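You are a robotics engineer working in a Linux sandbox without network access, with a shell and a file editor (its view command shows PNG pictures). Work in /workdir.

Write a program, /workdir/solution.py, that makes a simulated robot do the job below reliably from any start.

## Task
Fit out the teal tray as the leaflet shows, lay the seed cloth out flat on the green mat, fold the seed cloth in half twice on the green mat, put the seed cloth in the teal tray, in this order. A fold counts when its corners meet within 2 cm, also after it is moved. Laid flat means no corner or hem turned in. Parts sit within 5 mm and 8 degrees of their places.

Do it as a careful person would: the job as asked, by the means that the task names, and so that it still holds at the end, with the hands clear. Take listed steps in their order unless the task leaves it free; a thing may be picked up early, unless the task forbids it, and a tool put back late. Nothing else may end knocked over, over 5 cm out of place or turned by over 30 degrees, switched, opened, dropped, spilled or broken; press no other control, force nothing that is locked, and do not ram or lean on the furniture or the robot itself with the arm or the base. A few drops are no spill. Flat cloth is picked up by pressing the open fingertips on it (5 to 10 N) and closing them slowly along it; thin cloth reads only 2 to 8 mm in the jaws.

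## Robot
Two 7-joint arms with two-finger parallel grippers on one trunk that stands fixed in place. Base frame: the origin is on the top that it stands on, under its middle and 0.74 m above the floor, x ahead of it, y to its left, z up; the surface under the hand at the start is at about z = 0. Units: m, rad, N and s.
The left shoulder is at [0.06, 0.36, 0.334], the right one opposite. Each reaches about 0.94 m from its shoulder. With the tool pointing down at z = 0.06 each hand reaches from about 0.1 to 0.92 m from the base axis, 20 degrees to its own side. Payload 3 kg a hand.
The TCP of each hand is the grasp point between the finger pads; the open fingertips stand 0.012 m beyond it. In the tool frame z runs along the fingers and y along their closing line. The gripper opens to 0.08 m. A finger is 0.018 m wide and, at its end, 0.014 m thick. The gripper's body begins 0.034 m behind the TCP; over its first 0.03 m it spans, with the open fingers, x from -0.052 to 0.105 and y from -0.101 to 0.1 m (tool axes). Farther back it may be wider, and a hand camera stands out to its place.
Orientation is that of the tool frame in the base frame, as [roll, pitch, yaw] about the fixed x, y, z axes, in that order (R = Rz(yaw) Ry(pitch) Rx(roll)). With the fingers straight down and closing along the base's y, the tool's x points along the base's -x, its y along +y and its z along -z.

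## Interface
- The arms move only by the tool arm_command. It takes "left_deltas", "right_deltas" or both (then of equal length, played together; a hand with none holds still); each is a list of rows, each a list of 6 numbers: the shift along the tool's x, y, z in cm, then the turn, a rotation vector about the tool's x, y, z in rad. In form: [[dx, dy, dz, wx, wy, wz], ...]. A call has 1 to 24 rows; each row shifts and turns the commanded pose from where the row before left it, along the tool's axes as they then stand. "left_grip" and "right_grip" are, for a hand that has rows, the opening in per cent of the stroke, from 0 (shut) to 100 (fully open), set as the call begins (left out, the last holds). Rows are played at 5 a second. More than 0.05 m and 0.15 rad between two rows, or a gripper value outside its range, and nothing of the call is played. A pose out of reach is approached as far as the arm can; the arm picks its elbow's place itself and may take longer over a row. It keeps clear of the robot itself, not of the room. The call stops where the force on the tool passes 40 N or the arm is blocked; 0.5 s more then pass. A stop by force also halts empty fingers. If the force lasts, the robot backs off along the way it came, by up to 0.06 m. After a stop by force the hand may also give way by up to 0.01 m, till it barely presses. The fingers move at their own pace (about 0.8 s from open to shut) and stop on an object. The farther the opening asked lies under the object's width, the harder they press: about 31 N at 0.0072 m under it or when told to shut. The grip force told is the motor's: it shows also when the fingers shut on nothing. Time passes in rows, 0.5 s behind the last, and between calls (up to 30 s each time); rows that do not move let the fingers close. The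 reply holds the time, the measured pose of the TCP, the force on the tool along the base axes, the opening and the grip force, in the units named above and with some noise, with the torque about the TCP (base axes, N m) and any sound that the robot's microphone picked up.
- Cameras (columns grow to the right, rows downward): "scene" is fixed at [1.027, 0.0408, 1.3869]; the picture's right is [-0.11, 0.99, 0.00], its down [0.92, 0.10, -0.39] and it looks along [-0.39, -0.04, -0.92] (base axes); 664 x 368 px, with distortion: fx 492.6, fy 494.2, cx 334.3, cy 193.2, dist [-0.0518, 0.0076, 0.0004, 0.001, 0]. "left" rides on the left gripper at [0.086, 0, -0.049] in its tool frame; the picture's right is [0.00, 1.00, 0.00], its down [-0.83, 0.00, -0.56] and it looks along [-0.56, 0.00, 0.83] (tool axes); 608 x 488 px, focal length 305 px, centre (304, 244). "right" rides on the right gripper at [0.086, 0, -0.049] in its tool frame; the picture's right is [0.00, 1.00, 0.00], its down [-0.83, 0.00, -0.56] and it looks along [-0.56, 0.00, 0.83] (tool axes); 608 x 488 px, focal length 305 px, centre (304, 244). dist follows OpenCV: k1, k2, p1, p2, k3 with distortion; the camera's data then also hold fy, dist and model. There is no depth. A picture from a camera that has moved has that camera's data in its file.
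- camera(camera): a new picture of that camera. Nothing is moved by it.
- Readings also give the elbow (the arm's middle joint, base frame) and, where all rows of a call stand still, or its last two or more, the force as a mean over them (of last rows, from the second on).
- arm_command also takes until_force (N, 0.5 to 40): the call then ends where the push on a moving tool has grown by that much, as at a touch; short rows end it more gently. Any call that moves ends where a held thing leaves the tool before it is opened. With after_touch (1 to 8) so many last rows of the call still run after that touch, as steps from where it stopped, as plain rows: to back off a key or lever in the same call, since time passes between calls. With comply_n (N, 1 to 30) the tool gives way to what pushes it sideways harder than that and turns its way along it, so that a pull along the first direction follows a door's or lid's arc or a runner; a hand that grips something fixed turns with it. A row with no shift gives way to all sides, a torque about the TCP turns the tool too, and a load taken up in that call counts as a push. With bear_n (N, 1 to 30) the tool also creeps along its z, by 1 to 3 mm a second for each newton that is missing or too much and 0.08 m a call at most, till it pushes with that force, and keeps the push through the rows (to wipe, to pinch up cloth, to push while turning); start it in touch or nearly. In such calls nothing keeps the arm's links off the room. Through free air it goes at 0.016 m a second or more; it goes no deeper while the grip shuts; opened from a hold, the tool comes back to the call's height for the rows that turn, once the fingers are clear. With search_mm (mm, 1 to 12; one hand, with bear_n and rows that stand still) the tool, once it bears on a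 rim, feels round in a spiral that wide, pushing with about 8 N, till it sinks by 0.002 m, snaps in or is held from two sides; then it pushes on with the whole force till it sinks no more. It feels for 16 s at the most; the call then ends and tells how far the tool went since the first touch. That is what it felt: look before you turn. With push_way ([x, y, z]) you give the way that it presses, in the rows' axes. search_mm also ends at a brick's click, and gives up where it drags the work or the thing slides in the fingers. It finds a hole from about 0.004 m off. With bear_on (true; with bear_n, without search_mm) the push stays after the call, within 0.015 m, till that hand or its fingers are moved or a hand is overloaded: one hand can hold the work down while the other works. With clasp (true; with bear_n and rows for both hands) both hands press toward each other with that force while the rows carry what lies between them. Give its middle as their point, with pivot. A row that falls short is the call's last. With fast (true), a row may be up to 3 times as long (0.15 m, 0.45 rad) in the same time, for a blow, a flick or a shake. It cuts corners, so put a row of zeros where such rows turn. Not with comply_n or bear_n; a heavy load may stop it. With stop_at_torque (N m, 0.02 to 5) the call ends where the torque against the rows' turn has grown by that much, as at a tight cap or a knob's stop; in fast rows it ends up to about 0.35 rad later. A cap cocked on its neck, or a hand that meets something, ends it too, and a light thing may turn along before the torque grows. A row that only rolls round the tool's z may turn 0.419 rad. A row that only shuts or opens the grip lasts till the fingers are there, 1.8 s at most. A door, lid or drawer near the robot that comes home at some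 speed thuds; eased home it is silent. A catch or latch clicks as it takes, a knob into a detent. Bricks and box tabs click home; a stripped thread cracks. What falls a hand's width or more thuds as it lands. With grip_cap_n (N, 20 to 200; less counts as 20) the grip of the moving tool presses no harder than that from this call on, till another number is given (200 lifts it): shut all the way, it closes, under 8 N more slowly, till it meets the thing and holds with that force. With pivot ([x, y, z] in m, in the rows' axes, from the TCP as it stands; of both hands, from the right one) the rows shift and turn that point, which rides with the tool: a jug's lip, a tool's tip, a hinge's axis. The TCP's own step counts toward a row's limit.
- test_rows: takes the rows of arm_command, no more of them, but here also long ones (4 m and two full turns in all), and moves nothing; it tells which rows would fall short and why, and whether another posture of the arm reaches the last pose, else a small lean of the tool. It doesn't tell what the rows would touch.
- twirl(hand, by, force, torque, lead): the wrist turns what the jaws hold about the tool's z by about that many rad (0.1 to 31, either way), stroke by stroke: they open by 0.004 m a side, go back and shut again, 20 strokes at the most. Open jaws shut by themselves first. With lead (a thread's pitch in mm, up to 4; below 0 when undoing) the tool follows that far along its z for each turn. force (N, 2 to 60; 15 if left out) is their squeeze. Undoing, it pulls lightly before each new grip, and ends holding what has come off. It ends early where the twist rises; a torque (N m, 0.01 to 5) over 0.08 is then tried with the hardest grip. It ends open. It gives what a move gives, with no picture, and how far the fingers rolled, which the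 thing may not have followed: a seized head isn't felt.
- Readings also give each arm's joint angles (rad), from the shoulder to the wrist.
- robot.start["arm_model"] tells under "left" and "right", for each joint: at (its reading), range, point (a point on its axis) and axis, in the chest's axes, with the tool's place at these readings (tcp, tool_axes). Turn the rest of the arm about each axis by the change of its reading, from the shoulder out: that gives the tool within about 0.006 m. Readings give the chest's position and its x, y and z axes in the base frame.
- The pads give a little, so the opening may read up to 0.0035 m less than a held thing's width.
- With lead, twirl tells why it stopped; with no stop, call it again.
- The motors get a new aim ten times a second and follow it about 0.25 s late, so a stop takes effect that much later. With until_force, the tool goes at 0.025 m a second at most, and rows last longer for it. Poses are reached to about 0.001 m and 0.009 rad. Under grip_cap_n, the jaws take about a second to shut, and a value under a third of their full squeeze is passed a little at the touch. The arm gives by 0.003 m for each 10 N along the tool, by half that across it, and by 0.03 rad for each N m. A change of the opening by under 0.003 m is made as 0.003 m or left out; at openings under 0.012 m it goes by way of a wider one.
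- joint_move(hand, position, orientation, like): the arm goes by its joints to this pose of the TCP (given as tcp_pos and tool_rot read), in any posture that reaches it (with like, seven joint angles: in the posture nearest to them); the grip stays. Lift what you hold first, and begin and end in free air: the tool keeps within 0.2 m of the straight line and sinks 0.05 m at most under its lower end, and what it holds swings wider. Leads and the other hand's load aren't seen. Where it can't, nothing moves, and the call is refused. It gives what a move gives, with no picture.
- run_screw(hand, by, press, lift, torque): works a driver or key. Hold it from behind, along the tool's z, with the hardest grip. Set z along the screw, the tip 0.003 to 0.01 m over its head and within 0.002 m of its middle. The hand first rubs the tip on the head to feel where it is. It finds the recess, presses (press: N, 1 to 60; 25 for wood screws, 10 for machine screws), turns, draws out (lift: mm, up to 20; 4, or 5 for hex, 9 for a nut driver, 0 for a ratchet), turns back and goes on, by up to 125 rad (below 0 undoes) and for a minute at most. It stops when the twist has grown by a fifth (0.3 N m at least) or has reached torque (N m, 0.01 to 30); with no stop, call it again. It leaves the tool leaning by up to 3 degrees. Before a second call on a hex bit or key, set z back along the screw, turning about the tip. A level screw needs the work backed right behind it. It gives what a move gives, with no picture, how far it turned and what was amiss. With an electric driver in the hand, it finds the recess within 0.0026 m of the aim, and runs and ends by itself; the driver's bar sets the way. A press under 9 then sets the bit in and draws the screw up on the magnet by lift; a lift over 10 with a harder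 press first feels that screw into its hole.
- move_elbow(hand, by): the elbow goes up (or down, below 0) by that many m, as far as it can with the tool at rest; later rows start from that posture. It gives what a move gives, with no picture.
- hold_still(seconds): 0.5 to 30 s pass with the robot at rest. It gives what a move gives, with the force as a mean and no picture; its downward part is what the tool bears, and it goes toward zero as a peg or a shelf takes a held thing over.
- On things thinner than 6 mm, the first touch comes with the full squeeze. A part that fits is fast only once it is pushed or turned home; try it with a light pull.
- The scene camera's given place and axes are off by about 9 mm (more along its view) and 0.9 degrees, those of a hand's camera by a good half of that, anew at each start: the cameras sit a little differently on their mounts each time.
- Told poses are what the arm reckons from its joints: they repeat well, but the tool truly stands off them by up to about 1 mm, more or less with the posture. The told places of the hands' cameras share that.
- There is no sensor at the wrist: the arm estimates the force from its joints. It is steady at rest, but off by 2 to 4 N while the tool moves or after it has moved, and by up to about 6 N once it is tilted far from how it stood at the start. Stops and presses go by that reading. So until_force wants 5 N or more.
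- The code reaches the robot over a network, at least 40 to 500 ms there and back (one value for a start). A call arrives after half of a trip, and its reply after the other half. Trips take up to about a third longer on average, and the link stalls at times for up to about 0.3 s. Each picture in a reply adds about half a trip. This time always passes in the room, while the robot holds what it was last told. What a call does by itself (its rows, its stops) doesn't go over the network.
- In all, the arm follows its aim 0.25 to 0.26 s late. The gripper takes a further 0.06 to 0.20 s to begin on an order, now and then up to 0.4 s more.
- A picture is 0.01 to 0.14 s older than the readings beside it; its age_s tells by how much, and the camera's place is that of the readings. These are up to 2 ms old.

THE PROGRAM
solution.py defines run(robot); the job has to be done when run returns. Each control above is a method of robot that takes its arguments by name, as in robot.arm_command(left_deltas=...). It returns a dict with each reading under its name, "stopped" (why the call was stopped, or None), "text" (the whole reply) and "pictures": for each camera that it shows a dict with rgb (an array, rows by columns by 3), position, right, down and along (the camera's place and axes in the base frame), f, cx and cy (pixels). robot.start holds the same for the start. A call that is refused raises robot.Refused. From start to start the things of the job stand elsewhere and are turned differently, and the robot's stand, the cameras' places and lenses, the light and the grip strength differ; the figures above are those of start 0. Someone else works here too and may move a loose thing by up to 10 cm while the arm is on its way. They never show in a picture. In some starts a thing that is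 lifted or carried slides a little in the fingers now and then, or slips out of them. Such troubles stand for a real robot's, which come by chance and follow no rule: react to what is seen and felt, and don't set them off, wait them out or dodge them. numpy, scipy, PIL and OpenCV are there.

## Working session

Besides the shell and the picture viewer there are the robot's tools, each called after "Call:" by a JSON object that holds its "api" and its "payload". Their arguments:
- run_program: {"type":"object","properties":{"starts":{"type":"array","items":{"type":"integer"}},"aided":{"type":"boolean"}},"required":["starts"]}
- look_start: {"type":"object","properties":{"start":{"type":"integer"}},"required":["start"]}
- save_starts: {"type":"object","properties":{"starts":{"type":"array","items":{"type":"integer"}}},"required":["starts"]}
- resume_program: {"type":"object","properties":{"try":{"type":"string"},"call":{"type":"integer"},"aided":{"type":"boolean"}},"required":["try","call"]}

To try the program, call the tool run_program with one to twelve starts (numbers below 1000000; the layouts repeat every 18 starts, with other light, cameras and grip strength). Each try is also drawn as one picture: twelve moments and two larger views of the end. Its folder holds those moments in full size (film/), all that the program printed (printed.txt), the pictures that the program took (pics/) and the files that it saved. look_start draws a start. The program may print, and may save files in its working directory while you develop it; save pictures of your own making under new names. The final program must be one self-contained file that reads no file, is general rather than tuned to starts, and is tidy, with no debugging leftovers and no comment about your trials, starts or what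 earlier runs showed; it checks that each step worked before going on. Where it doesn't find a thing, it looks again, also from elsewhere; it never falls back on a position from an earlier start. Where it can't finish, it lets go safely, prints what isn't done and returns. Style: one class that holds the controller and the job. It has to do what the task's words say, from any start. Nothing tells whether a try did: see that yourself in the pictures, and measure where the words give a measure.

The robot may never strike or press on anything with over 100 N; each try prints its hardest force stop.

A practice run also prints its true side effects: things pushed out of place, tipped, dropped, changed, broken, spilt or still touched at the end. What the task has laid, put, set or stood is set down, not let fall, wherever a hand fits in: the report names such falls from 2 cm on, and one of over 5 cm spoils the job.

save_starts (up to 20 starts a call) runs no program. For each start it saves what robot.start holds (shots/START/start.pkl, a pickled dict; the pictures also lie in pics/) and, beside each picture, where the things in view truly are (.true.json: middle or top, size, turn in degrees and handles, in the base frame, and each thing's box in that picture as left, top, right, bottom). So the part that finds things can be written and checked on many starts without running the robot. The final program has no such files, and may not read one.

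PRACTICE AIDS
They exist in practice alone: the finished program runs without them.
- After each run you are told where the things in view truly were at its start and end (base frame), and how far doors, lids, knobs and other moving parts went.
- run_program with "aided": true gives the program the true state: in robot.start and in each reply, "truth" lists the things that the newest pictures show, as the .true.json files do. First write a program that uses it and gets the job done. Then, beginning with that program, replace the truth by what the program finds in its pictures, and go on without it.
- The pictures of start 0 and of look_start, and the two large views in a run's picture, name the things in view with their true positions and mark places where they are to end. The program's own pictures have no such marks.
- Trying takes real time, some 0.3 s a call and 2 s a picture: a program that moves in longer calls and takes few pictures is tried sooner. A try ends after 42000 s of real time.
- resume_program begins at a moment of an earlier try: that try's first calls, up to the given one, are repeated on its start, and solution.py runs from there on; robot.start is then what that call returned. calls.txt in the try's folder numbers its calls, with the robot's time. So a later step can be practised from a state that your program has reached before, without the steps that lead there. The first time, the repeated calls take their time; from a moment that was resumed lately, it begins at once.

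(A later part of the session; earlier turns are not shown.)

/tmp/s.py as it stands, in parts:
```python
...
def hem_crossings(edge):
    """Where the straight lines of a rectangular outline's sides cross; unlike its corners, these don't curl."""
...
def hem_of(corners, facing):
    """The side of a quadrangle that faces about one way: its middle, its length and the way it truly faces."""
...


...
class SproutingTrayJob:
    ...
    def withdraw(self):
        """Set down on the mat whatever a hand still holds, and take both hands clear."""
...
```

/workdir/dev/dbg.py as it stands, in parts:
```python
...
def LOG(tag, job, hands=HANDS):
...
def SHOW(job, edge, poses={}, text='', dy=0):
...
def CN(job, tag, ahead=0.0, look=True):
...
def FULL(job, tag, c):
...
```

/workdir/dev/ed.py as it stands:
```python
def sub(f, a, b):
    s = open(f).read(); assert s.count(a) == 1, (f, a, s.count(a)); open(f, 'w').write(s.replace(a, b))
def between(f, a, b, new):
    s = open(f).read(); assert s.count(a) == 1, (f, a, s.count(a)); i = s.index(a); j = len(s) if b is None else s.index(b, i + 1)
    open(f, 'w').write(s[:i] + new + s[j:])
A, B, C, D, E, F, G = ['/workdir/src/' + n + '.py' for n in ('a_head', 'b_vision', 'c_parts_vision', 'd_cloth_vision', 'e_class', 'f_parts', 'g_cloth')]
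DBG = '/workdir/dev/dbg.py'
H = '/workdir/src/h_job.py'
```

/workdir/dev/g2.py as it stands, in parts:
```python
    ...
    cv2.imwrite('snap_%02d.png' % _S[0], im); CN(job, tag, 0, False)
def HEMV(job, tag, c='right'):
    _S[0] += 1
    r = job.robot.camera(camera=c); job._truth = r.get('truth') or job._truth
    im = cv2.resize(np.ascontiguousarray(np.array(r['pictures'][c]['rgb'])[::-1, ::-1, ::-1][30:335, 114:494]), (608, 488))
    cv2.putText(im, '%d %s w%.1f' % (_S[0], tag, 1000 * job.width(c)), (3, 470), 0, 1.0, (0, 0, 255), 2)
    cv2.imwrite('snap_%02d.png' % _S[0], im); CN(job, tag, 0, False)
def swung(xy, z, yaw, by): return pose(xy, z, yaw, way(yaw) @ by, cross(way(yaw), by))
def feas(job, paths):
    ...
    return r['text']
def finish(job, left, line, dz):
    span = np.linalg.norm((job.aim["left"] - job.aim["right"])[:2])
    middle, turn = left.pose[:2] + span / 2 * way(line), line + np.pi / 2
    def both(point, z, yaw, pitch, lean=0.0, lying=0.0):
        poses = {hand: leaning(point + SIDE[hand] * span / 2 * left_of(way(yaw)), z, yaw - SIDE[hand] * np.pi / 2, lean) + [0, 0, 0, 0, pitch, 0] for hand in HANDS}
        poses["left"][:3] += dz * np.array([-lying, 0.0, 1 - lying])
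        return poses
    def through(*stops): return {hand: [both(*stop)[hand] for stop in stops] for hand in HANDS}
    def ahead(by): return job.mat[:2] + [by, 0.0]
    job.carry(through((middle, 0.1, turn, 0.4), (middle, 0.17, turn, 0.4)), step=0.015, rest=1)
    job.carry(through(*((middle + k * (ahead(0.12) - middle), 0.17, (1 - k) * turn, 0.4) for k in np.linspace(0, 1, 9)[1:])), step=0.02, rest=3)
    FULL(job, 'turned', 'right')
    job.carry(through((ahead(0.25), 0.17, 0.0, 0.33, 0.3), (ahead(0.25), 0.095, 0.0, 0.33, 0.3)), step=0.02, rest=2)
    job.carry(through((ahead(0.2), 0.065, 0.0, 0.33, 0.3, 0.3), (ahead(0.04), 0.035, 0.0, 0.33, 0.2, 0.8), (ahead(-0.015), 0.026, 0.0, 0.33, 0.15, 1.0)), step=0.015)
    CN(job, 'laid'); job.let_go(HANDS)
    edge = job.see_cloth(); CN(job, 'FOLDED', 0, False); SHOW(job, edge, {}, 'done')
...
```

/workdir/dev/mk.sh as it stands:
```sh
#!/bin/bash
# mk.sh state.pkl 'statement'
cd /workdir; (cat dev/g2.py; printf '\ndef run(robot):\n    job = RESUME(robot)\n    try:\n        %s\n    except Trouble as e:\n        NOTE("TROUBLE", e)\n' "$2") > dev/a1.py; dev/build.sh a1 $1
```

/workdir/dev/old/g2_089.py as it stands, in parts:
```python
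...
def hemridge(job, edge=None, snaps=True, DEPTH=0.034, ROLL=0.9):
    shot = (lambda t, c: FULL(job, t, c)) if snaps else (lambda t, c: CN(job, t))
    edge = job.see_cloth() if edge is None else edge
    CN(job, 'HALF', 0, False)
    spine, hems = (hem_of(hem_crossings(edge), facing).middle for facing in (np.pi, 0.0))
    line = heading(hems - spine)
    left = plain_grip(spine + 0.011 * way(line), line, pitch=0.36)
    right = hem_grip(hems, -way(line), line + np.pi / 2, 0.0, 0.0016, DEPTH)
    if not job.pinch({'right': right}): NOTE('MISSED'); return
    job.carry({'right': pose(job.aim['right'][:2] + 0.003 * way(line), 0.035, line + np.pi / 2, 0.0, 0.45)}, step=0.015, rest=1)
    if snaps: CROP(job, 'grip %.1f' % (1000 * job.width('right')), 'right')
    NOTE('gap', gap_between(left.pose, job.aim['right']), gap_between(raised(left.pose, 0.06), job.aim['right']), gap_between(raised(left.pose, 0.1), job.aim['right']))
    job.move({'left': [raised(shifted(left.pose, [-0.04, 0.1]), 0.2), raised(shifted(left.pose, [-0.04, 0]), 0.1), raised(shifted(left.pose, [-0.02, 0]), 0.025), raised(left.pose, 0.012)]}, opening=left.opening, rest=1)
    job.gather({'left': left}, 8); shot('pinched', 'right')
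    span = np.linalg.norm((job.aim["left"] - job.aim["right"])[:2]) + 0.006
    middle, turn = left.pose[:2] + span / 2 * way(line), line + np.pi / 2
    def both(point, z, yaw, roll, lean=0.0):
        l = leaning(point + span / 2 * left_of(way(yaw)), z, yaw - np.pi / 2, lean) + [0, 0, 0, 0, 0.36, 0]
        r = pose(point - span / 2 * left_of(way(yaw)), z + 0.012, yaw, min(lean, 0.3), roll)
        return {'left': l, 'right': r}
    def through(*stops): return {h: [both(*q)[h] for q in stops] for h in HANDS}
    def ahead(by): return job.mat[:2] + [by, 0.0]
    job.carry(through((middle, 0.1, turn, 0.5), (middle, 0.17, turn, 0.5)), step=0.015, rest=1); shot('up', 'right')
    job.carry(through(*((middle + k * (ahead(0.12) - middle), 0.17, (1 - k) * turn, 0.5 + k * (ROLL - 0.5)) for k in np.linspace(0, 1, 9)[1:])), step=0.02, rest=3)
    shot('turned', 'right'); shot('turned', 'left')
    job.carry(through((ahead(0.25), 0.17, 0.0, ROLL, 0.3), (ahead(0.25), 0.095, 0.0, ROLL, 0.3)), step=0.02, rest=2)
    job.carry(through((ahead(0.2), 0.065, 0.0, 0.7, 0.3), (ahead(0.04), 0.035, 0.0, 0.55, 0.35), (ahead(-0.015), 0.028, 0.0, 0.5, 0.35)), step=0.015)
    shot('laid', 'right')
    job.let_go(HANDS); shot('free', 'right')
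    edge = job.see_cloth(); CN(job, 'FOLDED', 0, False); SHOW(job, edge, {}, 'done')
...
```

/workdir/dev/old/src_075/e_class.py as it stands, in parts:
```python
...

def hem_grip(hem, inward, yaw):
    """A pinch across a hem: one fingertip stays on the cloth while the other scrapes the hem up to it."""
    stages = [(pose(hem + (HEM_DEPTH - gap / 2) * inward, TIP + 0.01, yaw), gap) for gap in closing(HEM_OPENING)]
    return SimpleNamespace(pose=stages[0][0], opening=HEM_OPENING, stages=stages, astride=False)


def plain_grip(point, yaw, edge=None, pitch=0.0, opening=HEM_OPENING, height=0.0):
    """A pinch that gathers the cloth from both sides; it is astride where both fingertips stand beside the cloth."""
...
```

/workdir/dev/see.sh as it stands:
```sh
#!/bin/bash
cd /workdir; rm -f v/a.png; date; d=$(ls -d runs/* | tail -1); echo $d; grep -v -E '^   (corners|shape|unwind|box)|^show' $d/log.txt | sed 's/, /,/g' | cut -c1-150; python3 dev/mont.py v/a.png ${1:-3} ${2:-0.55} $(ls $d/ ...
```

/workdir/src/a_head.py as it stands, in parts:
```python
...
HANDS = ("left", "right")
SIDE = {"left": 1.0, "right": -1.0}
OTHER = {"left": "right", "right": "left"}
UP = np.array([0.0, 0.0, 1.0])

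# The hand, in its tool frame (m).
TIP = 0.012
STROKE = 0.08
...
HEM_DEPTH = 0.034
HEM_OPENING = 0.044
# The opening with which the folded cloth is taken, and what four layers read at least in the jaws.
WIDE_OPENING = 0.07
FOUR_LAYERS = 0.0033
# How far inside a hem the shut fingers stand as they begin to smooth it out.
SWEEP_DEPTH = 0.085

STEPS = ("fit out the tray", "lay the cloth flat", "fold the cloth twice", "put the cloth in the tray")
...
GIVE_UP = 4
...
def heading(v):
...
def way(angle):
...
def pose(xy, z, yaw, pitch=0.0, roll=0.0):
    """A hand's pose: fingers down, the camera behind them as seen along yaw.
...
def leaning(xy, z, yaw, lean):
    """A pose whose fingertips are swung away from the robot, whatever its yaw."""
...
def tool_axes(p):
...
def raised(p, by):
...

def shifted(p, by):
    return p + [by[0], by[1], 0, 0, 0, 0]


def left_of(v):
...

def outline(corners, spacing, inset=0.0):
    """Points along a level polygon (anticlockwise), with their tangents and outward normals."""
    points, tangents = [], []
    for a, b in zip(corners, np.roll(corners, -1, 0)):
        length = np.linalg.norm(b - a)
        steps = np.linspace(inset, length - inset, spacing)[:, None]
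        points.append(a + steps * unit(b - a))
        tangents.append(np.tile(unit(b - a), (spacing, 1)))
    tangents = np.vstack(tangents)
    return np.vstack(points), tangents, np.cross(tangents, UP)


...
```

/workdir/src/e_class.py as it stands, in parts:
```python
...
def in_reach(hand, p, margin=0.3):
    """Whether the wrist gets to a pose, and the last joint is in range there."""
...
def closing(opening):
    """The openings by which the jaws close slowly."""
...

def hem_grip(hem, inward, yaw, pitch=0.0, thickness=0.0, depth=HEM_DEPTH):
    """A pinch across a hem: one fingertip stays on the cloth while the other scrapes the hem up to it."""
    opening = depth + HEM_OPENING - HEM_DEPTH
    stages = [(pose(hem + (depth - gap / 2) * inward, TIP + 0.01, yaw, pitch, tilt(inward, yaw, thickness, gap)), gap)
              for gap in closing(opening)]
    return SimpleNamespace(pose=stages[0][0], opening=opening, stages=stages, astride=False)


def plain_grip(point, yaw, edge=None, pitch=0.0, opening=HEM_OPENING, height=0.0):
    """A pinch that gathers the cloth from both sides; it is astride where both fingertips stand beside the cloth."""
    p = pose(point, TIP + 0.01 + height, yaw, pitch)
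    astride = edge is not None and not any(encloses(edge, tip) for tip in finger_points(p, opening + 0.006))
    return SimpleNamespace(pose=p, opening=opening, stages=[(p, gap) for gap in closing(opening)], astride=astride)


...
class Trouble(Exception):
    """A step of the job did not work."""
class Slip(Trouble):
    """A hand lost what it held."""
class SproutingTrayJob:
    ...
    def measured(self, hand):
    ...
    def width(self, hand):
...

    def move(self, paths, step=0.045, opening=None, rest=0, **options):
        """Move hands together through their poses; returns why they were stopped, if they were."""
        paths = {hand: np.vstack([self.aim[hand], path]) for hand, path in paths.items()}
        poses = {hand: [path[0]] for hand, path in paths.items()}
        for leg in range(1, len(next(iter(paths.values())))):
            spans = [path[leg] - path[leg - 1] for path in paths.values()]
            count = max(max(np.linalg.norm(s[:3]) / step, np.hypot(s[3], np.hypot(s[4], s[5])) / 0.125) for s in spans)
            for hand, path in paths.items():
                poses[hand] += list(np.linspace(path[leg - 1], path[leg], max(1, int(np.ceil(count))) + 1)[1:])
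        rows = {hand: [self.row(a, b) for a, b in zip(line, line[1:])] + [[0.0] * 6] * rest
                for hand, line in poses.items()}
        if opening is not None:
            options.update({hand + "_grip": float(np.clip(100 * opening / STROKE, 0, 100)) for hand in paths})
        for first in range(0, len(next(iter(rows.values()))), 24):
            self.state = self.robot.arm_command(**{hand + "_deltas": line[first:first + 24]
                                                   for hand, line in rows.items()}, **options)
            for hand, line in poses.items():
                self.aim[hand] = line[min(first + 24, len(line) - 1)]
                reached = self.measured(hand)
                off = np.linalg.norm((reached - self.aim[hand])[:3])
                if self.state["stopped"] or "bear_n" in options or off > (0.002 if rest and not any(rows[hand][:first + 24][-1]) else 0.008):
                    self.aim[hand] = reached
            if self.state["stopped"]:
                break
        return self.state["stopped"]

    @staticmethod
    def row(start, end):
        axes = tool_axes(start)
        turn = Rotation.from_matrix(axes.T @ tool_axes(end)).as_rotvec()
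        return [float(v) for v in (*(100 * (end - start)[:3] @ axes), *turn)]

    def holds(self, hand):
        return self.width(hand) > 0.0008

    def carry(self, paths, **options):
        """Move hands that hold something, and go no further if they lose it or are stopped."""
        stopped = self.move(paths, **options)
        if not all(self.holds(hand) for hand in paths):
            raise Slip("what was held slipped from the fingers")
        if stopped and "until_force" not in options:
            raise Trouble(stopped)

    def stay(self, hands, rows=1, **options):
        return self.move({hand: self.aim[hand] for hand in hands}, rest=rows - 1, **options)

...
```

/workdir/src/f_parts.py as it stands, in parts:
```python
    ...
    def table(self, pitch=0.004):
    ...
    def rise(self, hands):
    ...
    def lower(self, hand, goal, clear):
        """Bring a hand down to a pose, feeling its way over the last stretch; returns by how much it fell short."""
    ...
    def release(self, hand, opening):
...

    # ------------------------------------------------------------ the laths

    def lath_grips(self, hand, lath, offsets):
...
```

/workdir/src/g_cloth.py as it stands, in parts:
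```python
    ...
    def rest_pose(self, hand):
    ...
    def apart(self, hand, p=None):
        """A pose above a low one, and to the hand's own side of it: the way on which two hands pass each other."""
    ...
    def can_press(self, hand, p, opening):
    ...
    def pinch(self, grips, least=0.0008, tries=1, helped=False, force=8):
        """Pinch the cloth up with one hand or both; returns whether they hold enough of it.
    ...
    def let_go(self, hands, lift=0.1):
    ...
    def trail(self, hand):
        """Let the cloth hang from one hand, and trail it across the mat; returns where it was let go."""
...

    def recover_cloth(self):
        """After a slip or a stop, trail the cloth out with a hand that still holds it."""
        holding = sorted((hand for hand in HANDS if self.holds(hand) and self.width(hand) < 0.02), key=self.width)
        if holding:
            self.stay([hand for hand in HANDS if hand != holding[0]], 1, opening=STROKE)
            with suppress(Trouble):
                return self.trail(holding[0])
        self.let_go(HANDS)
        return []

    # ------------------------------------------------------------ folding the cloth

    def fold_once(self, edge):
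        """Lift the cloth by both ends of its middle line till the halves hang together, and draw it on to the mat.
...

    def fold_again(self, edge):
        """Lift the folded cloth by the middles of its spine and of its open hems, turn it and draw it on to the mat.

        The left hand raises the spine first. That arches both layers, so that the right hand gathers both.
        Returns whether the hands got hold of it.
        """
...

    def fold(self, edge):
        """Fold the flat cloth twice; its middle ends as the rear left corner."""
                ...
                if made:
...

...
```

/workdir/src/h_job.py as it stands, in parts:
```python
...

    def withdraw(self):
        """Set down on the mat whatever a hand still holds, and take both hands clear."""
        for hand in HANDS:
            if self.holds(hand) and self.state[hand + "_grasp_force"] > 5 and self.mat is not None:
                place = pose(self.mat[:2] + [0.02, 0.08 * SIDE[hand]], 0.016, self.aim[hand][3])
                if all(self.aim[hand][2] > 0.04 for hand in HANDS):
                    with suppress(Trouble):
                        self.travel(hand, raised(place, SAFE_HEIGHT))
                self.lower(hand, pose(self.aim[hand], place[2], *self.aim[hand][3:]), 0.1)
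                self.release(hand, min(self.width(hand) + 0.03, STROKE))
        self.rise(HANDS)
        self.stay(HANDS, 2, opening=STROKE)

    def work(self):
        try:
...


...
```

```bash
cd /workdir && python3 - <<'E'
import sys; sys.path.insert(0,'dev')
from ed import *
E_='/workdir/src/e_class.py'
between(E_, "    def move(self", "    @staticmethod", '''    def move(self, paths, step=0.045, opening=None, rest=0, **options):
        """Move hands together through their poses; returns why they were stopped, if they were.

        Cloth that settles in the jaws stops a call as if it had left them; the move then goes on.
        """
        if opening is not None:
            options.update({hand + "_grip": float(np.clip(100 * opening / STROKE, 0, 100)) for hand in paths})
        for _ in range(GIVE_UP):
            paths = self.play(in_steps({hand: np.vstack([self.aim[hand], path]) for hand, path in paths.items()}, step), rest, options)
            if "left the tool" not in (self.state["stopped"] or "") or not all(map(self.holds, paths)):
                break
        return self.state["stopped"]

    def play(self, lines, rest, options):
        """Play lines of poses row by row; returns what is left of them after a stop."""
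        rows = {hand: [self.row(a, b) for a, b in zip(line, line[1:])] + [[0.0] * 6] * rest for hand, line in lines.items()}
        last = len(next(iter(lines.values()))) - 1
        for first in range(0, last + rest, ROWS):
            self.state = self.robot.arm_command(**{hand + "_deltas": rows[hand][first:first + ROWS] for hand in lines}, **options)
            end, settled = min(first + ROWS, last), rest and first + ROWS > last
            for hand, line in lines.items():
                reached = self.measured(hand)
                astray = np.linalg.norm((reached - line[end])[:3]) > (0.002 if settled else 0.008)
                self.aim[hand] = reached if astray or self.state["stopped"] or "bear_n" in options else line[end]
            offs = np.max([np.linalg.norm((line - self.aim[hand])[:, :3], axis=1) for hand, line in lines.items()], 0)
            if self.state["stopped"] or offs[end] > 0.03:
                end = min(first + offs[min(first, last):end + 1].argmin() + 1, last)
                break
        return {hand: line[end:] for hand, line in lines.items()}

''')
between(E_, "    def carry(self", "    def stay(self", '''    def carry(self, paths, **options):
        """Move hands that hold something, and go no further if they lose it, are stopped or fall short."""
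        stopped = self.move(paths, **options)
        if not all(map(self.holds, paths)):
            raise Slip("what was held slipped from the fingers")
        short = max(np.linalg.norm((np.atleast_2d(path)[-1] - self.aim[hand])[:3]) for hand, path in paths.items())
        if (stopped or short > 0.02) and "until_force" not in options:
            raise Trouble(stopped or "a hand could not get to its place")

''')
sub(A, '''def outline(corners''', '''def in_steps(paths, step):
    """The hands' paths, cut alike into steps that are short enough for a row."""
    lines = {hand: [path[:1]] for hand, path in paths.items()}
    for leg in range(1, len(next(iter(paths.values())))):
        spans = [path[leg] - path[leg - 1] for path in paths.values()]
        count = max(max(np.linalg.norm(span[:3]) / step, np.linalg.norm(span[3:]) / 0.125, 1) for span in spans)
        for hand, path in paths.items():
            lines[hand].append(np.linspace(path[leg - 1], path[leg], int(np.ceil(count)) + 1)[1:])
    return {hand: np.vstack(line) for hand, line in lines.items()}


def outline(corners''')
sub(A, "UP = np.array([0.0, 0.0, 1.0])\n", "UP = np.array([0.0, 0.0, 1.0])\nROWS = 24\n")
between(A, "def hem_grip", "def plain_grip", '''def hem_grip(hem, inward, yaw):
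    """A pinch across a hem: one fingertip stays on the cloth while the other scrapes the hem up to it."""
    stages = [(pose(hem + (HEM_DEPTH - gap / 2) * inward, TIP + 0.01, yaw), gap) for gap in closing(HEM_OPENING)]
    return SimpleNamespace(pose=stages[0][0], opening=HEM_OPENING, stages=stages, astride=False)


''')
between(G, "    def fold_again", "    def fold(self", '''    def take_ridge(self, edge):
        """Get hold of the once folded cloth at both ends of its middle line; returns whether that worked.

        The left hand raises the middle of the spine. Both layers then stand up together in a ridge,
        which the right hand takes from its sides, without pressing on the table.
        """
        spine, hems = (hem_of(hem_crossings(edge), facing).middle for facing in (np.pi, 0.0))
        line = heading(hems - spine)
        grip = plain_grip(spine + 0.011 * way(line), line, pitch=0.3)
        astride = pose(spine + 0.12 * way(line), 0.029, line + np.pi, 0.35)
        SHOW(self, edge, {'left': grip.pose, 'right': astride}, 'fold')
        if not (self.can_press("left", grip.pose, grip.opening) and in_reach("right", astride)):
            raise Trouble("the cloth lies out of reach for the second fold")
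        if not self.pinch({"left": grip}, tries=3):
            return False
        self.carry({"left": pose(grip.pose, 0.07, line, 0.45)}, step=0.01, rest=1)
        self.move({"right": [self.apart("right", astride), backed(astride, 0.1), backed(astride, 0.035)]}, opening=HEM_OPENING, rest=1)
        self.move({"right": astride}, step=0.012, rest=1)
        HEMV(self, 'astride')
        for gap in closing(HEM_OPENING)[1:]:
            self.stay(["right"], 2, opening=gap)
        LOG('lifted', self); HEMV(self, 'pinched')
        if self.width("right") < FOUR_LAYERS:
            self.let_go(["right"])
            self.move({"left": grip.pose}, step=0.015)
            self.let_go(["left"])
            return False
        return True

    def fold_again(self, edge):
        """Lift the folded cloth by its middle line, turn it and draw it on to the mat; returns whether the hands got hold of it."""
        if not self.take_ridge(edge):
            return False
        left, right = self.aim["left"], self.aim["right"]
        middle, span, turn = (left + right)[:2] / 2, np.linalg.norm((left - right)[:3]) - 0.001, left[3] + np.pi / 2

        def both(point, z, yaw, pitch, lean=0.0, lying=0.0):
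            poses = {hand: leaning(point + SIDE[hand] * span / 2 * left_of(way(yaw)), z, yaw - SIDE[hand] * np.pi / 2, lean)
                     + [0, 0, 0, 0, pitch, 0] for hand in HANDS}
            poses["left"][:3] += RIDGE_DEPTH * np.array([-lying, 0.0, 1 - lying])
            return poses

        def through(*stops):
            return {hand: [both(*stop)[hand] for stop in stops] for hand in HANDS}

        def ahead(by):
            return self.mat[:2] + [by, 0.0]

        self.carry(through((middle, 0.065, turn, 0.4), (middle, 0.175, turn, 0.4)), step=0.014, rest=1)
        self.carry(through(*((middle + k * (ahead(0.12) - middle), 0.175, (1 - k) * turn, 0.4) for k in np.linspace(0, 1, 9)[1:])),
                   step=0.02, rest=3)
        FULL(self, 'turned', 'right')
        self.carry(through((ahead(0.275), 0.175, 0.0, 0.35, 0.3), (ahead(0.275), 0.095, 0.0, 0.35, 0.3)), step=0.02, rest=2)
        self.carry(through((ahead(0.2), 0.065, 0.0, 0.33, 0.3, 0.3), (ahead(0.04), 0.035, 0.0, 0.33, 0.2, 0.8),
                           (ahead(-0.015), 0.026, 0.0, 0.33, 0.15, 1.0)), step=0.015)
        LOG('laid', self); CN(self, 'laid')
        self.let_go(HANDS)
        return True

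''')
sub(A, "def shifted(p, by):", '''def backed(p, by):
    """A pose drawn back along its fingers."""
    return p - [*(by * tool_axes(p)[:, 2]), 0, 0, 0]


def shifted(p, by):''')
sub(A, '''# The opening with which the folded cloth is taken, and what four layers read at least in the jaws.
WIDE_OPENING = 0.07
FOUR_LAYERS = 0.0033
''', '''# The opening with which the folded cloth is taken, and what four layers read at least in the jaws.
WIDE_OPENING = 0.07
FOUR_LAYERS = 0.0025
# How much deeper the folded cloth's ridge sits in the jaws than its spine.
RIDGE_DEPTH = 0.008
''')
between(G, "    def recover_cloth", "    # ------------------------------------------------------------ folding", '''    def recover_cloth(self):
        """After a slip or a stop, trail the cloth out with a hand that still holds it, or at least set it down on the mat."""
        holding = [hand for hand in HANDS if self.holds(hand) and self.width(hand) < 0.02]
        if holding:
            hand = min(holding, key=self.width)
            self.stay([OTHER[hand]], 1, opening=STROKE)
            with suppress(Trouble):
                return self.trail(hand)
            self.set_down(hand)
        self.let_go(HANDS)
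        return []

''')
sub(F, '''    # ------------------------------------------------------------ the laths
''', '''    def set_down(self, hand):
        """Lower whatever a hand holds on to the mat, and let it go."""
        place = pose(self.mat[:2] + [0.03, 0.06 * SIDE[hand]], TIP + 0.004, self.aim[hand][3])
        self.move({hand: [raised(self.aim[hand], max(0.22 - self.aim[hand][2], 0.0)), raised(place, max(self.aim[hand][2], 0.2))]})
        self.lower(hand, pose(self.aim[hand], place[2], *self.aim[hand][3:]), 0.1)
        self.release(hand, min(self.width(hand) + 0.03, STROKE))

    # ------------------------------------------------------------ the laths
''')
between(H, "    def withdraw", "    def work", '''    def withdraw(self):
        """Set down whatever a hand still holds, and take both hands clear."""
        holding = [hand for hand in HANDS if self.holds(hand) and self.state[hand + "_grasp_force"] > 2]
        if holding and self.mat is not None:
            hand, other = holding[0], OTHER[holding[0]]
            self.stay([other], 1, opening=STROKE)
            self.move({other: [self.apart(other), self.rest_pose(other)]})
            self.set_down(hand)
        self.rise(HANDS)
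        self.stay(HANDS, 2, opening=STROKE)

''')
# dbg: HEMV moves in
g = open('dev/g2.py').read()
h = g[g.index('def HEMV'):g.index('def swung')]
open(DBG,'a').write(h)
open('dev/g2.py','w').write(g[:g.index('def HEMV')] + g[g.index('def swung'):g.index('def finish')])
E
grep -n "holding" src/f_parts.py; dev/mk.sh runs/077_start14/show_10.pkl "e = job.see_cloth(); CN(job, 'HALF', 0, False); job.fold_again(e); e = job.see_cloth(); CN(job, 'FOLDED', 0, False); job.stow()"
```

```text
61:        holding = self.width(hand) < STROKE - 0.01 and self.state[hand + "_grasp_force"] > 5
71:        (self.carry if holding else self.move)({hand: path}, step=0.035, rest=1)
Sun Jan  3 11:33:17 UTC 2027Traceback (most recent call last):
  File "<stdin>", line 58, in <module>
  File "/workdir/dev/ed.py", line 4, in between
    s = open(f).read(); assert s.count(a) == 1, (f, a, s.count(a)); i = s.index(a); j = len(s) if b is None else s.index(b, i + 1)
                               ^^^^^^^^^^^^^^^
AssertionError: ('/workdir/src/a_head.py', 'def hem_grip', 0)
```

Call:
{"api": "resume_program", "payload": {"try": "077_start14", "call": 159, "aided": true}}

```text
start 14: the program ran to its end; ended at 414 s after 82 calls; force stops 0; side effects: none; picture: runs/105_start14/film.png
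truly, at the start (base frame, m): teal tray middle [0.507, 0.321, 0.016], turned 87.0 degrees; bamboo lath middle [0.511, -0.497, 0.011], turned 165.0 degrees; bamboo lath middle [0.546, -0.349, 0.022], turned 88.0 degrees; bamboo lath middle [0.548, -0.295, 0.022], turned 88.0 degrees; bamboo lath middle [0.549, -0.241, 0.022], turned 88.0 degrees; seed cloth middle [0.446, 0.018, 0.025], its own corners [[0.547, 0.01, 0.008], [0.459, 0.01, 0.001], [0.386, 0.028, 0.001], [0.476, -0.001, 0.039]], 16% lying open; green mat top [0.51, 0.005, 0.0], turned 90.0 degrees; teal tray top [0.514, 0.321, 0.016], turned 87.0 degrees; parts board middle [0.517, -0.321, 0.014], turned 88.0 degrees; leaflet middle [0.194, -0.019, 0.133], turned 93.0 degrees
truly, at the end (base frame, m): teal tray middle [0.507, 0.321, 0.016], turned 87.0 degrees; bamboo lath middle [0.511, -0.497, 0.011], turned 165.0 degrees; bamboo lath middle [0.546, -0.349, 0.022], turned 88.0 degrees; bamboo lath middle [0.548, -0.295, 0.022], turned 88.0 degrees; bamboo lath middle [0.549, -0.241, 0.022], turned 88.0 degrees; white seed label middle [0.379, -0.286, 0.049], turned 88.0 degrees; seed cloth middle [0.504, 0.326, 0.014], its own corners [[0.552, 0.229, 0.007], [0.552, 0.234, 0.016], [0.574, 0.246, 0.005], [0.561, 0.248, 0.01]], 24% lying open; green mat top [0.51, 0.005, 0.0], turned 90.0 degrees; teal tray top [0.514, 0.321, 0.016], turned 87.0 degrees; parts board middle [0.517, -0.321, 0.014], turned 88.0 degrees; leaflet middle [0.194, -0.019, 0.133], turned 93.0 degrees
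```

```bash
cd /workdir && dev/see.sh 6 0.4 | grep -v closing; python3 dev/t_m.py 105
```

```text
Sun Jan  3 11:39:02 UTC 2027
runs/105_start14
   CN HALF [[613,-153,2],[615,-148,1],[613,168,1],[614,164,2]] pairs 4 5 all 321 0.009
 285.4 pressed   l [470   6  16] F[0 0 4] w43.6 g0 | r [ 460 -375  300] F[1 1 0] w79.9 g0 |  rt12
 292.9 pinch     l [469   5  16] F[-2  1  9] w5.8 g4 | r [ 460 -375  300] F[1 0 0] w79.9 g0 |  rt30
 295.1 lifted    l [468   6  29] F[ 1 -1  0] w5.6 g3 | r [ 460 -375  300] F[1 1 0] w79.9 g0 |  rt35
 306.2 pressed   l [469   5  44] F[-1  0  0] w5.6 g4 | r [587   6  17] F[2 0 3] w69.8 g0 |  rt60
 320.9 pinch     l [469   5  44] F[-1  0  1] w5.4 g3 | r [589   6  17] F[ 0 -1  9] w4.0 g34 |  rt101
 323.1 lifted    l [469   5  44] F[-1  0  1] w5.4 g4 | r [588   6  28] F[2 1 0] w3.8 g33 |  rt108
   CN pinched [[617,-117,2],[617,-116,1],[610,139,1],[612,129,2]] pairs 1 10 all 256 0.047
   CN turned [[612,-74,34],[624,-58,31],[620,-66,15],[628,-72,33]] pairs 15 16 all 22 0.189
 339.2 laid      l [479  64  28] F[ 0 -4  1] w3.2 g33 | r [494 -55  28] F[-1  4  0] w4.0 g33 |  rt175
   CN laid [[615,-85,2],[617,-84,7],[636,-71,1],[625,-77,6]] pairs 5 11 all 25 0.043
   CN FOLDED [[616,-85,2],[618,-84,8],[637,-72,1],[627,-77,6]] pairs 6 12 all 25 0.018
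   tray [514.3 320.1] -3.3 ([0.514,0.321,0.016],87.0)
 373.8 lowered   l [480  55  13] F[-1  0  1] w70.0 g0 |  rt212
 389.6 pinch     l [480  54  14] F[-1  0  1] w3.8 g33 | r [ 460 -375  300] F[1 1 0] w79.9 g0 |  rt258
 391.8 lifted    l [480  55  28] F[-1 -1 -1] w3.8 g33 | r [ 460 -375  300] F[1 1 0] w79.9 g0 |  rt265
   CN taken [[612,-78,2],[613,-75,9],[632,-63,1],[618,-65,7]] pairs 8 11 all 25 0.046
   stayed [ 0.8 -1.6 -2.8] 0.96
   CN near [[536,-10,2],[539,-10,9],[560,-19,1],[550,-8,7]] pairs 8 11 all 26 0.083
 400.8 stowed    l [466 390  70] F[ 1 -1  1] w3.4 g33 |  rt307
   CN stowed [[552,229,6],[551,234,16],[574,245,5],[560,247,10]] pairs 11 15 all 28 0.088
   tray [514.4 320. ] -3.3 ([0.514,0.321,0.016],87.0)
   CN END [[552,229,7],[552,234,16],[574,246,5],[561,248,10]] pairs 10 14 all 28 0.044
   in tray False [[-61.0,95.0],[-100.0,-47.0],[65.0,-90.0],[60.0,58.0]]
105_start14 ['5.4', '3.8'] anti [ 14. -10.   4.  -8.] diag [ 4. -2.  0. -1.] z [1 2 6 8] end LRLR drawn in [29 36 35 32]
```

View /workdir/v/a.png

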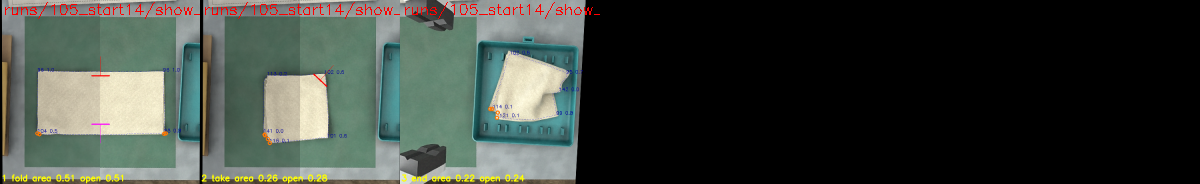

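```bash
cd /workdir && python3 - <<'E' && dev/mk.sh runs/077_start14/show_10.pkl "e = job.see_cloth(); CN(job, 'HALF', 0, False); job.fold_again(e); e = job.see_cloth(); CN(job, 'FOLDED', 0, False); job.stow()"
import sys; sys.path.insert(0,'dev')
from ed import *
E_='/workdir/src/e_class.py'
between(E_, "def hem_grip", "def plain_grip", '''def hem_grip(hem, inward, yaw):
    """A pinch across a hem: one fingertip stays on the cloth while the other scrapes the hem up to it."""
    stages = [(pose(hem + (HEM_DEPTH - gap / 2) * inward, TIP + 0.01, yaw), gap) for gap in closing(HEM_OPENING)]
    return SimpleNamespace(pose=stages[0][0], opening=HEM_OPENING, stages=stages, astride=False)


''')
between(G, "    def fold_again", "    def fold(self", '''    def take_ridge(self, edge):
        """Get hold of the once folded cloth at both ends of its middle line; returns whether that worked.

        The left hand raises the middle of the spine. Both layers then stand up together in a ridge,
        which the right hand takes from its sides, without pressing on the table.
        """
        spine, hems = (hem_of(hem_crossings(edge), facing).middle for facing in (np.pi, 0.0))
        line = heading(hems - spine)
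        grip = plain_grip(spine + 0.011 * way(line), line, pitch=0.3)
        astride = pose(spine + 0.12 * way(line), 0.029, line + np.pi, 0.35)
        SHOW(self, edge, {'left': grip.pose, 'right': astride}, 'fold')
        if not (self.can_press("left", grip.pose, grip.opening) and in_reach("right", astride)):
            raise Trouble("the cloth lies out of reach for the second fold")
        if not self.pinch({"left": grip}, tries=3):
            return False
        self.carry({"left": pose(grip.pose, 0.07, line, 0.45)}, step=0.01, rest=1)
        self.move({"right": [self.apart("right", astride), backed(astride, 0.1), backed(astride, 0.035)]}, opening=HEM_OPENING, rest=1)
        self.move({"right": astride}, step=0.012, rest=1)
        HEMV(self, 'astride')
        for gap in closing(HEM_OPENING)[1:]:
            self.stay(["right"], 2, opening=gap)
        LOG('lifted', self); HEMV(self, 'pinched')
        if self.width("right") < FOUR_LAYERS:
            self.let_go(["right"])
            self.move({"left": grip.pose}, step=0.015)
            self.let_go(["left"])
            return False
        return True

    def fold_again(self, edge):
        """Lift the folded cloth by its middle line, turn it and draw it on to the mat; returns whether the hands got hold of it."""
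        if not self.take_ridge(edge):
            return False
        left, right = self.aim["left"], self.aim["right"]
        middle, span, turn = (left + right)[:2] / 2, np.linalg.norm((left - right)[:3]) - 0.001, left[3] + np.pi / 2

        def both(point, z, yaw, pitch, lean=0.0, lying=0.0):
            poses = {hand: leaning(point + SIDE[hand] * span / 2 * left_of(way(yaw)), z, yaw - SIDE[hand] * np.pi / 2, lean)
                     + [0, 0, 0, 0, pitch, 0] for hand in HANDS}
            poses["left"][:3] += RIDGE_DEPTH * np.array([-lying, 0.0, 1 - lying])
            return poses

        def through(*stops):
            return {hand: [both(*stop)[hand] for stop in stops] for hand in HANDS}

        def ahead(by):
            return self.mat[:2] + [by, 0.0]

        self.carry(through((middle, 0.065, turn, 0.4), (middle, 0.175, turn, 0.4)), step=0.014, rest=1)
        self.carry(through(*((middle + k * (ahead(0.12) - middle), 0.175, (1 - k) * turn, 0.4) for k in np.linspace(0, 1, 9)[1:])),
                   step=0.02, rest=3)
        FULL(self, 'turned', 'right')
        self.carry(through((ahead(0.275), 0.175, 0.0, 0.35, 0.3), (ahead(0.275), 0.095, 0.0, 0.35, 0.3)), step=0.02, rest=2)
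        self.carry(through((ahead(0.2), 0.065, 0.0, 0.33, 0.3, 0.3), (ahead(0.04), 0.035, 0.0, 0.33, 0.2, 0.8),
                           (ahead(-0.015), 0.026, 0.0, 0.33, 0.15, 1.0)), step=0.015)
        LOG('laid', self); CN(self, 'laid')
        self.let_go(HANDS)
        return True

''')
sub(A, "def shifted(p, by):", '''def backed(p, by):
    """A pose drawn back along its fingers."""
    return p - [*(by * tool_axes(p)[:, 2]), 0, 0, 0]


def shifted(p, by):''')
sub(A, '''FOUR_LAYERS = 0.0033
''', '''FOUR_LAYERS = 0.0025
# How much deeper the folded cloth's ridge sits in the jaws than its spine.
RIDGE_DEPTH = 0.008
''')
between(G, "    def recover_cloth", "    # ------------------------------------------------------------ folding", '''    def recover_cloth(self):
        """After a slip or a stop, trail the cloth out with a hand that still holds it, or at least set it down on the mat."""
        holding = [hand for hand in HANDS if self.holds(hand) and self.width(hand) < 0.02]
        if holding:
            hand = min(holding, key=self.width)
            self.stay([OTHER[hand]], 1, opening=STROKE)
            with suppress(Trouble):
                return self.trail(hand)
            self.set_down(hand)
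        self.let_go(HANDS)
        return []

''')
sub(F, '''    # ------------------------------------------------------------ the laths
''', '''    def set_down(self, hand):
        """Lower whatever a hand holds on to the mat, and let it go."""
        place = pose(self.mat[:2] + [0.03, 0.06 * SIDE[hand]], TIP + 0.004, self.aim[hand][3])
        self.move({hand: [raised(self.aim[hand], max(0.22 - self.aim[hand][2], 0.0)), raised(place, max(self.aim[hand][2], 0.2))]})
        self.lower(hand, pose(self.aim[hand], place[2], *self.aim[hand][3:]), 0.1)
        self.release(hand, min(self.width(hand) + 0.03, STROKE))

    # ------------------------------------------------------------ the laths
''')
between(H, "    def withdraw", "    def work", '''    def withdraw(self):
        """Set down whatever a hand still holds, and take both hands clear."""
        holding = [hand for hand in HANDS if self.holds(hand) and self.state[hand + "_grasp_force"] > 2]
        if holding and self.mat is not None:
            hand, other = holding[0], OTHER[holding[0]]
            self.stay([other], 1, opening=STROKE)
            self.move({other: [self.apart(other), self.rest_pose(other)]})
            self.set_down(hand)
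        self.rise(HANDS)
        self.stay(HANDS, 2, opening=STROKE)

''')
g = open('dev/g2.py').read()
h = g[g.index('def HEMV'):g.index('def swung')]
open(DBG,'a').write(h)
open('dev/g2.py','w').write(g[:g.index('def HEMV')] + g[g.index('def swung'):g.index('def finish')])
E
```

```text
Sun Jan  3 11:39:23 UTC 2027
```

Call:
{"api": "resume_program", "payload": {"try": "077_start14", "call": 159, "aided": true}}

```text
start 14: the program ran to its end; ended at 404 s after 74 calls; force stops 0; side effects: none; picture: runs/106_start14/film.png
truly, at the start (base frame, m): teal tray middle [0.507, 0.321, 0.016], turned 87.0 degrees; bamboo lath middle [0.511, -0.497, 0.011], turned 165.0 degrees; bamboo lath middle [0.546, -0.349, 0.022], turned 88.0 degrees; bamboo lath middle [0.548, -0.295, 0.022], turned 88.0 degrees; bamboo lath middle [0.549, -0.241, 0.022], turned 88.0 degrees; seed cloth middle [0.446, 0.018, 0.025], its own corners [[0.547, 0.01, 0.008], [0.459, 0.01, 0.001], [0.386, 0.028, 0.001], [0.476, -0.001, 0.039]], 16% lying open; green mat top [0.51, 0.005, 0.0], turned 90.0 degrees; teal tray top [0.514, 0.321, 0.016], turned 87.0 degrees; parts board middle [0.517, -0.321, 0.014], turned 88.0 degrees; leaflet middle [0.194, -0.019, 0.133], turned 93.0 degrees
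truly, at the end (base frame, m): teal tray middle [0.507, 0.321, 0.016], turned 87.0 degrees; bamboo lath middle [0.511, -0.497, 0.011], turned 165.0 degrees; bamboo lath middle [0.546, -0.349, 0.022], turned 88.0 degrees; bamboo lath middle [0.548, -0.295, 0.022], turned 88.0 degrees; bamboo lath middle [0.549, -0.241, 0.022], turned 88.0 degrees; white seed label middle [0.379, -0.286, 0.049], turned 88.0 degrees; seed cloth middle [0.511, 0.332, 0.012], its own corners [[0.567, 0.238, 0.011], [0.579, 0.255, 0.007], [0.58, 0.252, 0.008], [0.572, 0.253, 0.009]], 25% lying open; green mat top [0.51, 0.005, 0.0], turned 90.0 degrees; teal tray top [0.514, 0.321, 0.016], turned 87.0 degrees; parts board middle [0.517, -0.321, 0.014], turned 88.0 degrees; leaflet middle [0.194, -0.019, 0.133], turned 93.0 degrees
```

```bash
cd /workdir && dev/see.sh 6 0.42 | grep -v -E 'closing|tray \['; python3 dev/t_m.py 106
```

```text
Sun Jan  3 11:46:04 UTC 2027
runs/106_start14
   CN HALF [[613,-153,2],[615,-148,1],[613,168,1],[614,164,2]] pairs 4 5 all 321 0.009
 285.5 pressed   l [472   5  16] F[0 0 5] w43.6 g0 | r [ 460 -375  300] F[2 0 1] w79.9 g0 |  rt14
 294.6 pinch     l [468   6  16] F[-1  1  9] w5.4 g4 | r [ 460 -375  300] F[2 0 1] w79.9 g0 |  rt44
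 296.8 lifted    l [469   7  28] F[-1  0  0] w5.2 g4 | r [ 460 -375  300] F[2 0 1] w79.9 g0 |  rt51
   CN astride [[588,-134,2],[591,-131,1],[586,149,1],[588,144,2]] pairs 4 5 all 283 0.073
 314.8 lifted    l [469   4  69] F[-1 -1  1] w5.2 g4 | r [578   5  29] F[2 0 0] w4.0 g33 |  rt113
   CN pinched [[593,-122,2],[594,-120,1],[594,131,1],[595,128,2]] pairs 2 3 all 253 0.073
   CN turned [[617,-81,46],[623,-49,35],[638,-53,29],[648,-52,37]] pairs 13 17 all 43 0.196
 331.6 laid      l [487  62  27] F[ 0 -2  2] w3.4 g33 | r [495 -53  28] F[2 3 0] w4.0 g33 |  rt205
   CN laid [[603,-90,1],[614,-78,4],[616,-85,3],[608,-86,4]] pairs 7 7 all 17 0.047
   CN FOLDED [[606,-90,1],[618,-78,5],[619,-85,4],[612,-85,5]] pairs 7 7 all 17 0.02
 362.7 lowered   l [482  59  14] F[-1  0  1] w70.0 g0 |  rt239
 379.0 pinch     l [482  59  14] F[0 0 2] w4.1 g33 | r [ 460 -375  301] F[1 2 0] w79.9 g0 |  rt294
 381.2 lifted    l [482  59  28] F[-1 -1  1] w4.1 g33 | r [ 460 -375  301] F[1 2 0] w79.9 g0 |  rt303
   CN taken [[605,-82,1],[616,-69,4],[618,-76,3],[609,-77,5]] pairs 7 8 all 17 0.044
   stayed [ 0.9 -1.5 -0.7] 0.92
   CN near [[550,-16,1],[566,-16,4],[562,-22,3],[556,-16,4]] pairs 7 7 all 16 0.081
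 390.1 stowed    l [467 390  70] F[0 0 0] w3.8 g34 |  rt351
   CN stowed [[566,237,10],[579,254,6],[580,251,7],[572,252,9]] pairs 3 8 all 22 0.086
   CN END [[567,238,11],[579,255,7],[580,252,8],[572,253,9]] pairs 3 8 all 21 0.033
   in tray False [[-67.0,91.0],[-89.0,-45.0],[66.0,-83.0],[75.0,80.0]]
106_start14 ['5.2', '4.0'] anti [-9.  3.  8. -2.] diag [-2.  4. -2. -1.] z [1 4 5 5] end RLRL drawn in [31 37 28 36]
```

View /workdir/v/a.png

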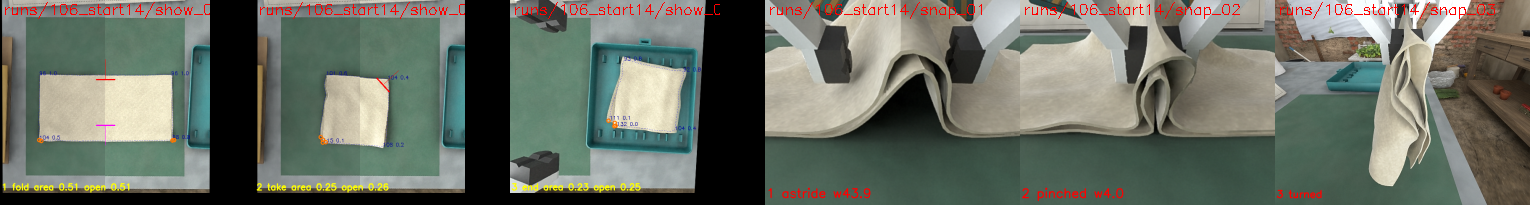

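```bash
cd /workdir && python3 - <<'E' && dev/mk.sh runs/077_start14/show_10.pkl "e = job.see_cloth(); CN(job, 'HALF', 0, False); job.fold_again(e); e = job.see_cloth(); CN(job, 'FOLDED', 0, False); job.stow()"
import sys; sys.path.insert(0,'dev')
from ed import *
sub(G, "line, pitch=0.3)", "line, pitch=0.36)")
sub(G, "0.029, line + np.pi, 0.35)", "0.029, line + np.pi, 0.5)")
sub(G, "pose(spine + 0.12 * way(line)", "pose(spine + 0.122 * way(line)")
sub(G, "pose(grip.pose, 0.07, line, 0.45)", "pose(grip.pose, 0.07, line, 0.5)")
between(G, "        def both(point", "        LOG('laid', self); CN", '''        def both(point, z, yaw=0.0, lean=0.0, lying=0.0):
            poses = {hand: leaning(point + SIDE[hand] * span / 2 * left_of(way(yaw)), z, yaw - SIDE[hand] * np.pi / 2, lean)
                     + [0, 0, 0, 0, pitch, 0] for hand, pitch in zip(HANDS, (0.38, 0.3))}
            poses["left"][:3] += RIDGE_DEPTH * np.array([-lying, 0.0, 1 - lying])
            return poses

        def through(*stops):
            return {hand: [both(*stop)[hand] for stop in stops] for hand in HANDS}

        def ahead(by):
            return self.mat[:2] + [by, 0.0]

        self.carry(through((middle, 0.065, turn), (middle, 0.175, turn)), step=0.014, rest=1)
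        self.carry(through(*((middle + k * (ahead(0.12) - middle), 0.175, (1 - k) * turn) for k in np.linspace(0, 1, 9)[1:])),
                   step=0.02, rest=3)
        FULL(self, 'turned', 'right')
        self.carry(through((ahead(0.275), 0.175, 0.0, 0.3), (ahead(0.275), 0.095, 0.0, 0.3)), step=0.02, rest=2)
        self.carry(through((ahead(0.2), 0.065, 0.0, 0.3, 0.3), (ahead(0.08), 0.035, 0.0, 0.2, 0.8), (ahead(0.03), 0.027, 0.0, 0.15, 1.0)),
                   step=0.015)
''')
E
```

```text
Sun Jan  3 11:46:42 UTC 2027
```

Call:
{"api": "resume_program", "payload": {"try": "077_start14", "call": 159, "aided": true}}

```text
start 14: the program ran to its end; ended at 398 s after 74 calls; force stops 0; side effects: none; picture: runs/107_start14/film.png
truly, at the start (base frame, m): teal tray middle [0.507, 0.321, 0.016], turned 87.0 degrees; bamboo lath middle [0.511, -0.497, 0.011], turned 165.0 degrees; bamboo lath middle [0.546, -0.349, 0.022], turned 88.0 degrees; bamboo lath middle [0.548, -0.295, 0.022], turned 88.0 degrees; bamboo lath middle [0.549, -0.241, 0.022], turned 88.0 degrees; seed cloth middle [0.446, 0.018, 0.025], its own corners [[0.547, 0.01, 0.008], [0.459, 0.01, 0.001], [0.386, 0.028, 0.001], [0.476, -0.001, 0.039]], 16% lying open; green mat top [0.51, 0.005, 0.0], turned 90.0 degrees; teal tray top [0.514, 0.321, 0.016], turned 87.0 degrees; parts board middle [0.517, -0.321, 0.014], turned 88.0 degrees; leaflet middle [0.194, -0.019, 0.133], turned 93.0 degrees
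truly, at the end (base frame, m): teal tray middle [0.507, 0.321, 0.016], turned 87.0 degrees; bamboo lath middle [0.511, -0.497, 0.011], turned 165.0 degrees; bamboo lath middle [0.546, -0.349, 0.022], turned 88.0 degrees; bamboo lath middle [0.548, -0.295, 0.022], turned 88.0 degrees; bamboo lath middle [0.549, -0.241, 0.022], turned 88.0 degrees; white seed label middle [0.379, -0.286, 0.049], turned 88.0 degrees; seed cloth middle [0.507, 0.327, 0.014], its own corners [[0.567, 0.239, 0.005], [0.573, 0.244, 0.009], [0.576, 0.246, 0.01], [0.566, 0.245, 0.01]], 23% lying open; green mat top [0.51, 0.005, 0.0], turned 90.0 degrees; teal tray top [0.514, 0.321, 0.016], turned 87.0 degrees; parts board middle [0.517, -0.321, 0.014], turned 88.0 degrees; leaflet middle [0.194, -0.019, 0.133], turned 93.0 degrees
```

```bash
cd /workdir && dev/see.sh 6 0.42 | grep -v -E 'closing|tray \[|pressed|pinch  |lowered|stayed'; python3 dev/t_m.py 107
```

```text
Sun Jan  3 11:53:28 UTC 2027
runs/107_start14
   CN HALF [[613,-153,2],[615,-148,1],[613,168,1],[614,164,2]] pairs 4 5 all 321 0.009
 296.3 lifted    l [469   6  29] F[-1  0  0] w3.4 g33 | r [ 459 -376  300] F[1 0 1] w79.9 g0 |  rt59
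   CN astride [[589,-129,2],[591,-125,1],[587,148,1],[588,143,3]] pairs 5 5 all 277 0.074
 314.9 lifted    l [469   5  70] F[1 0 0] w3.4 g33 | r [579   6  28] F[3 0 1] w4.3 g33 |  rt128
   CN pinched [[590,-121,2],[592,-119,1],[599,124,1],[600,115,2]] pairs 3 9 all 245 0.074
   CN turned [[611,-86,43],[629,-80,35],[632,-80,29],[642,-79,41]] pairs 7 14 all 32 0.193
 331.2 laid      l [532  63  27] F[-1 -3  0] w3.8 g33 | r [541 -54  29] F[4 2 4] w4.3 g33 |  rt218
   CN laid [[650,-90,1],[660,-87,5],[662,-87,7],[651,-90,5]] pairs 3 4 all 14 0.046
   CN FOLDED [[650,-90,1],[660,-87,5],[662,-87,7],[653,-89,5]] pairs 3 5 all 14 0.014
 375.8 lifted    l [528  60  28] F[0 0 0] w3.4 g33 | r [ 461 -376  302] F[0 1 1] w79.9 g0 |  rt313
   CN taken [[648,-82,1],[657,-78,5],[659,-79,7],[649,-80,5]] pairs 3 5 all 13 0.045
   CN near [[572,-12,1],[581,-15,4],[584,-17,6],[575,-11,6]] pairs 4 6 all 14 0.08
 384.4 stowed    l [467 389  70] F[-1 -1  1] w3.2 g34 |  rt356
   CN stowed [[567,239,5],[573,244,9],[576,245,10],[565,245,10]] pairs 3 8 all 12 0.085
   CN END [[567,239,5],[573,244,9],[576,246,10],[566,245,10]] pairs 4 7 all 12 0.048
   in tray False [[-67.0,85.0],[-93.0,-48.0],[71.0,-77.0],[56.0,71.0]]
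107_start14 ['3.4', '4.3'] anti [-6.  4. -3.  5.] diag [-3.  2. -2.  3.] z [1 5 5 7] end RRLL drawn in [32 29 49 44]
```

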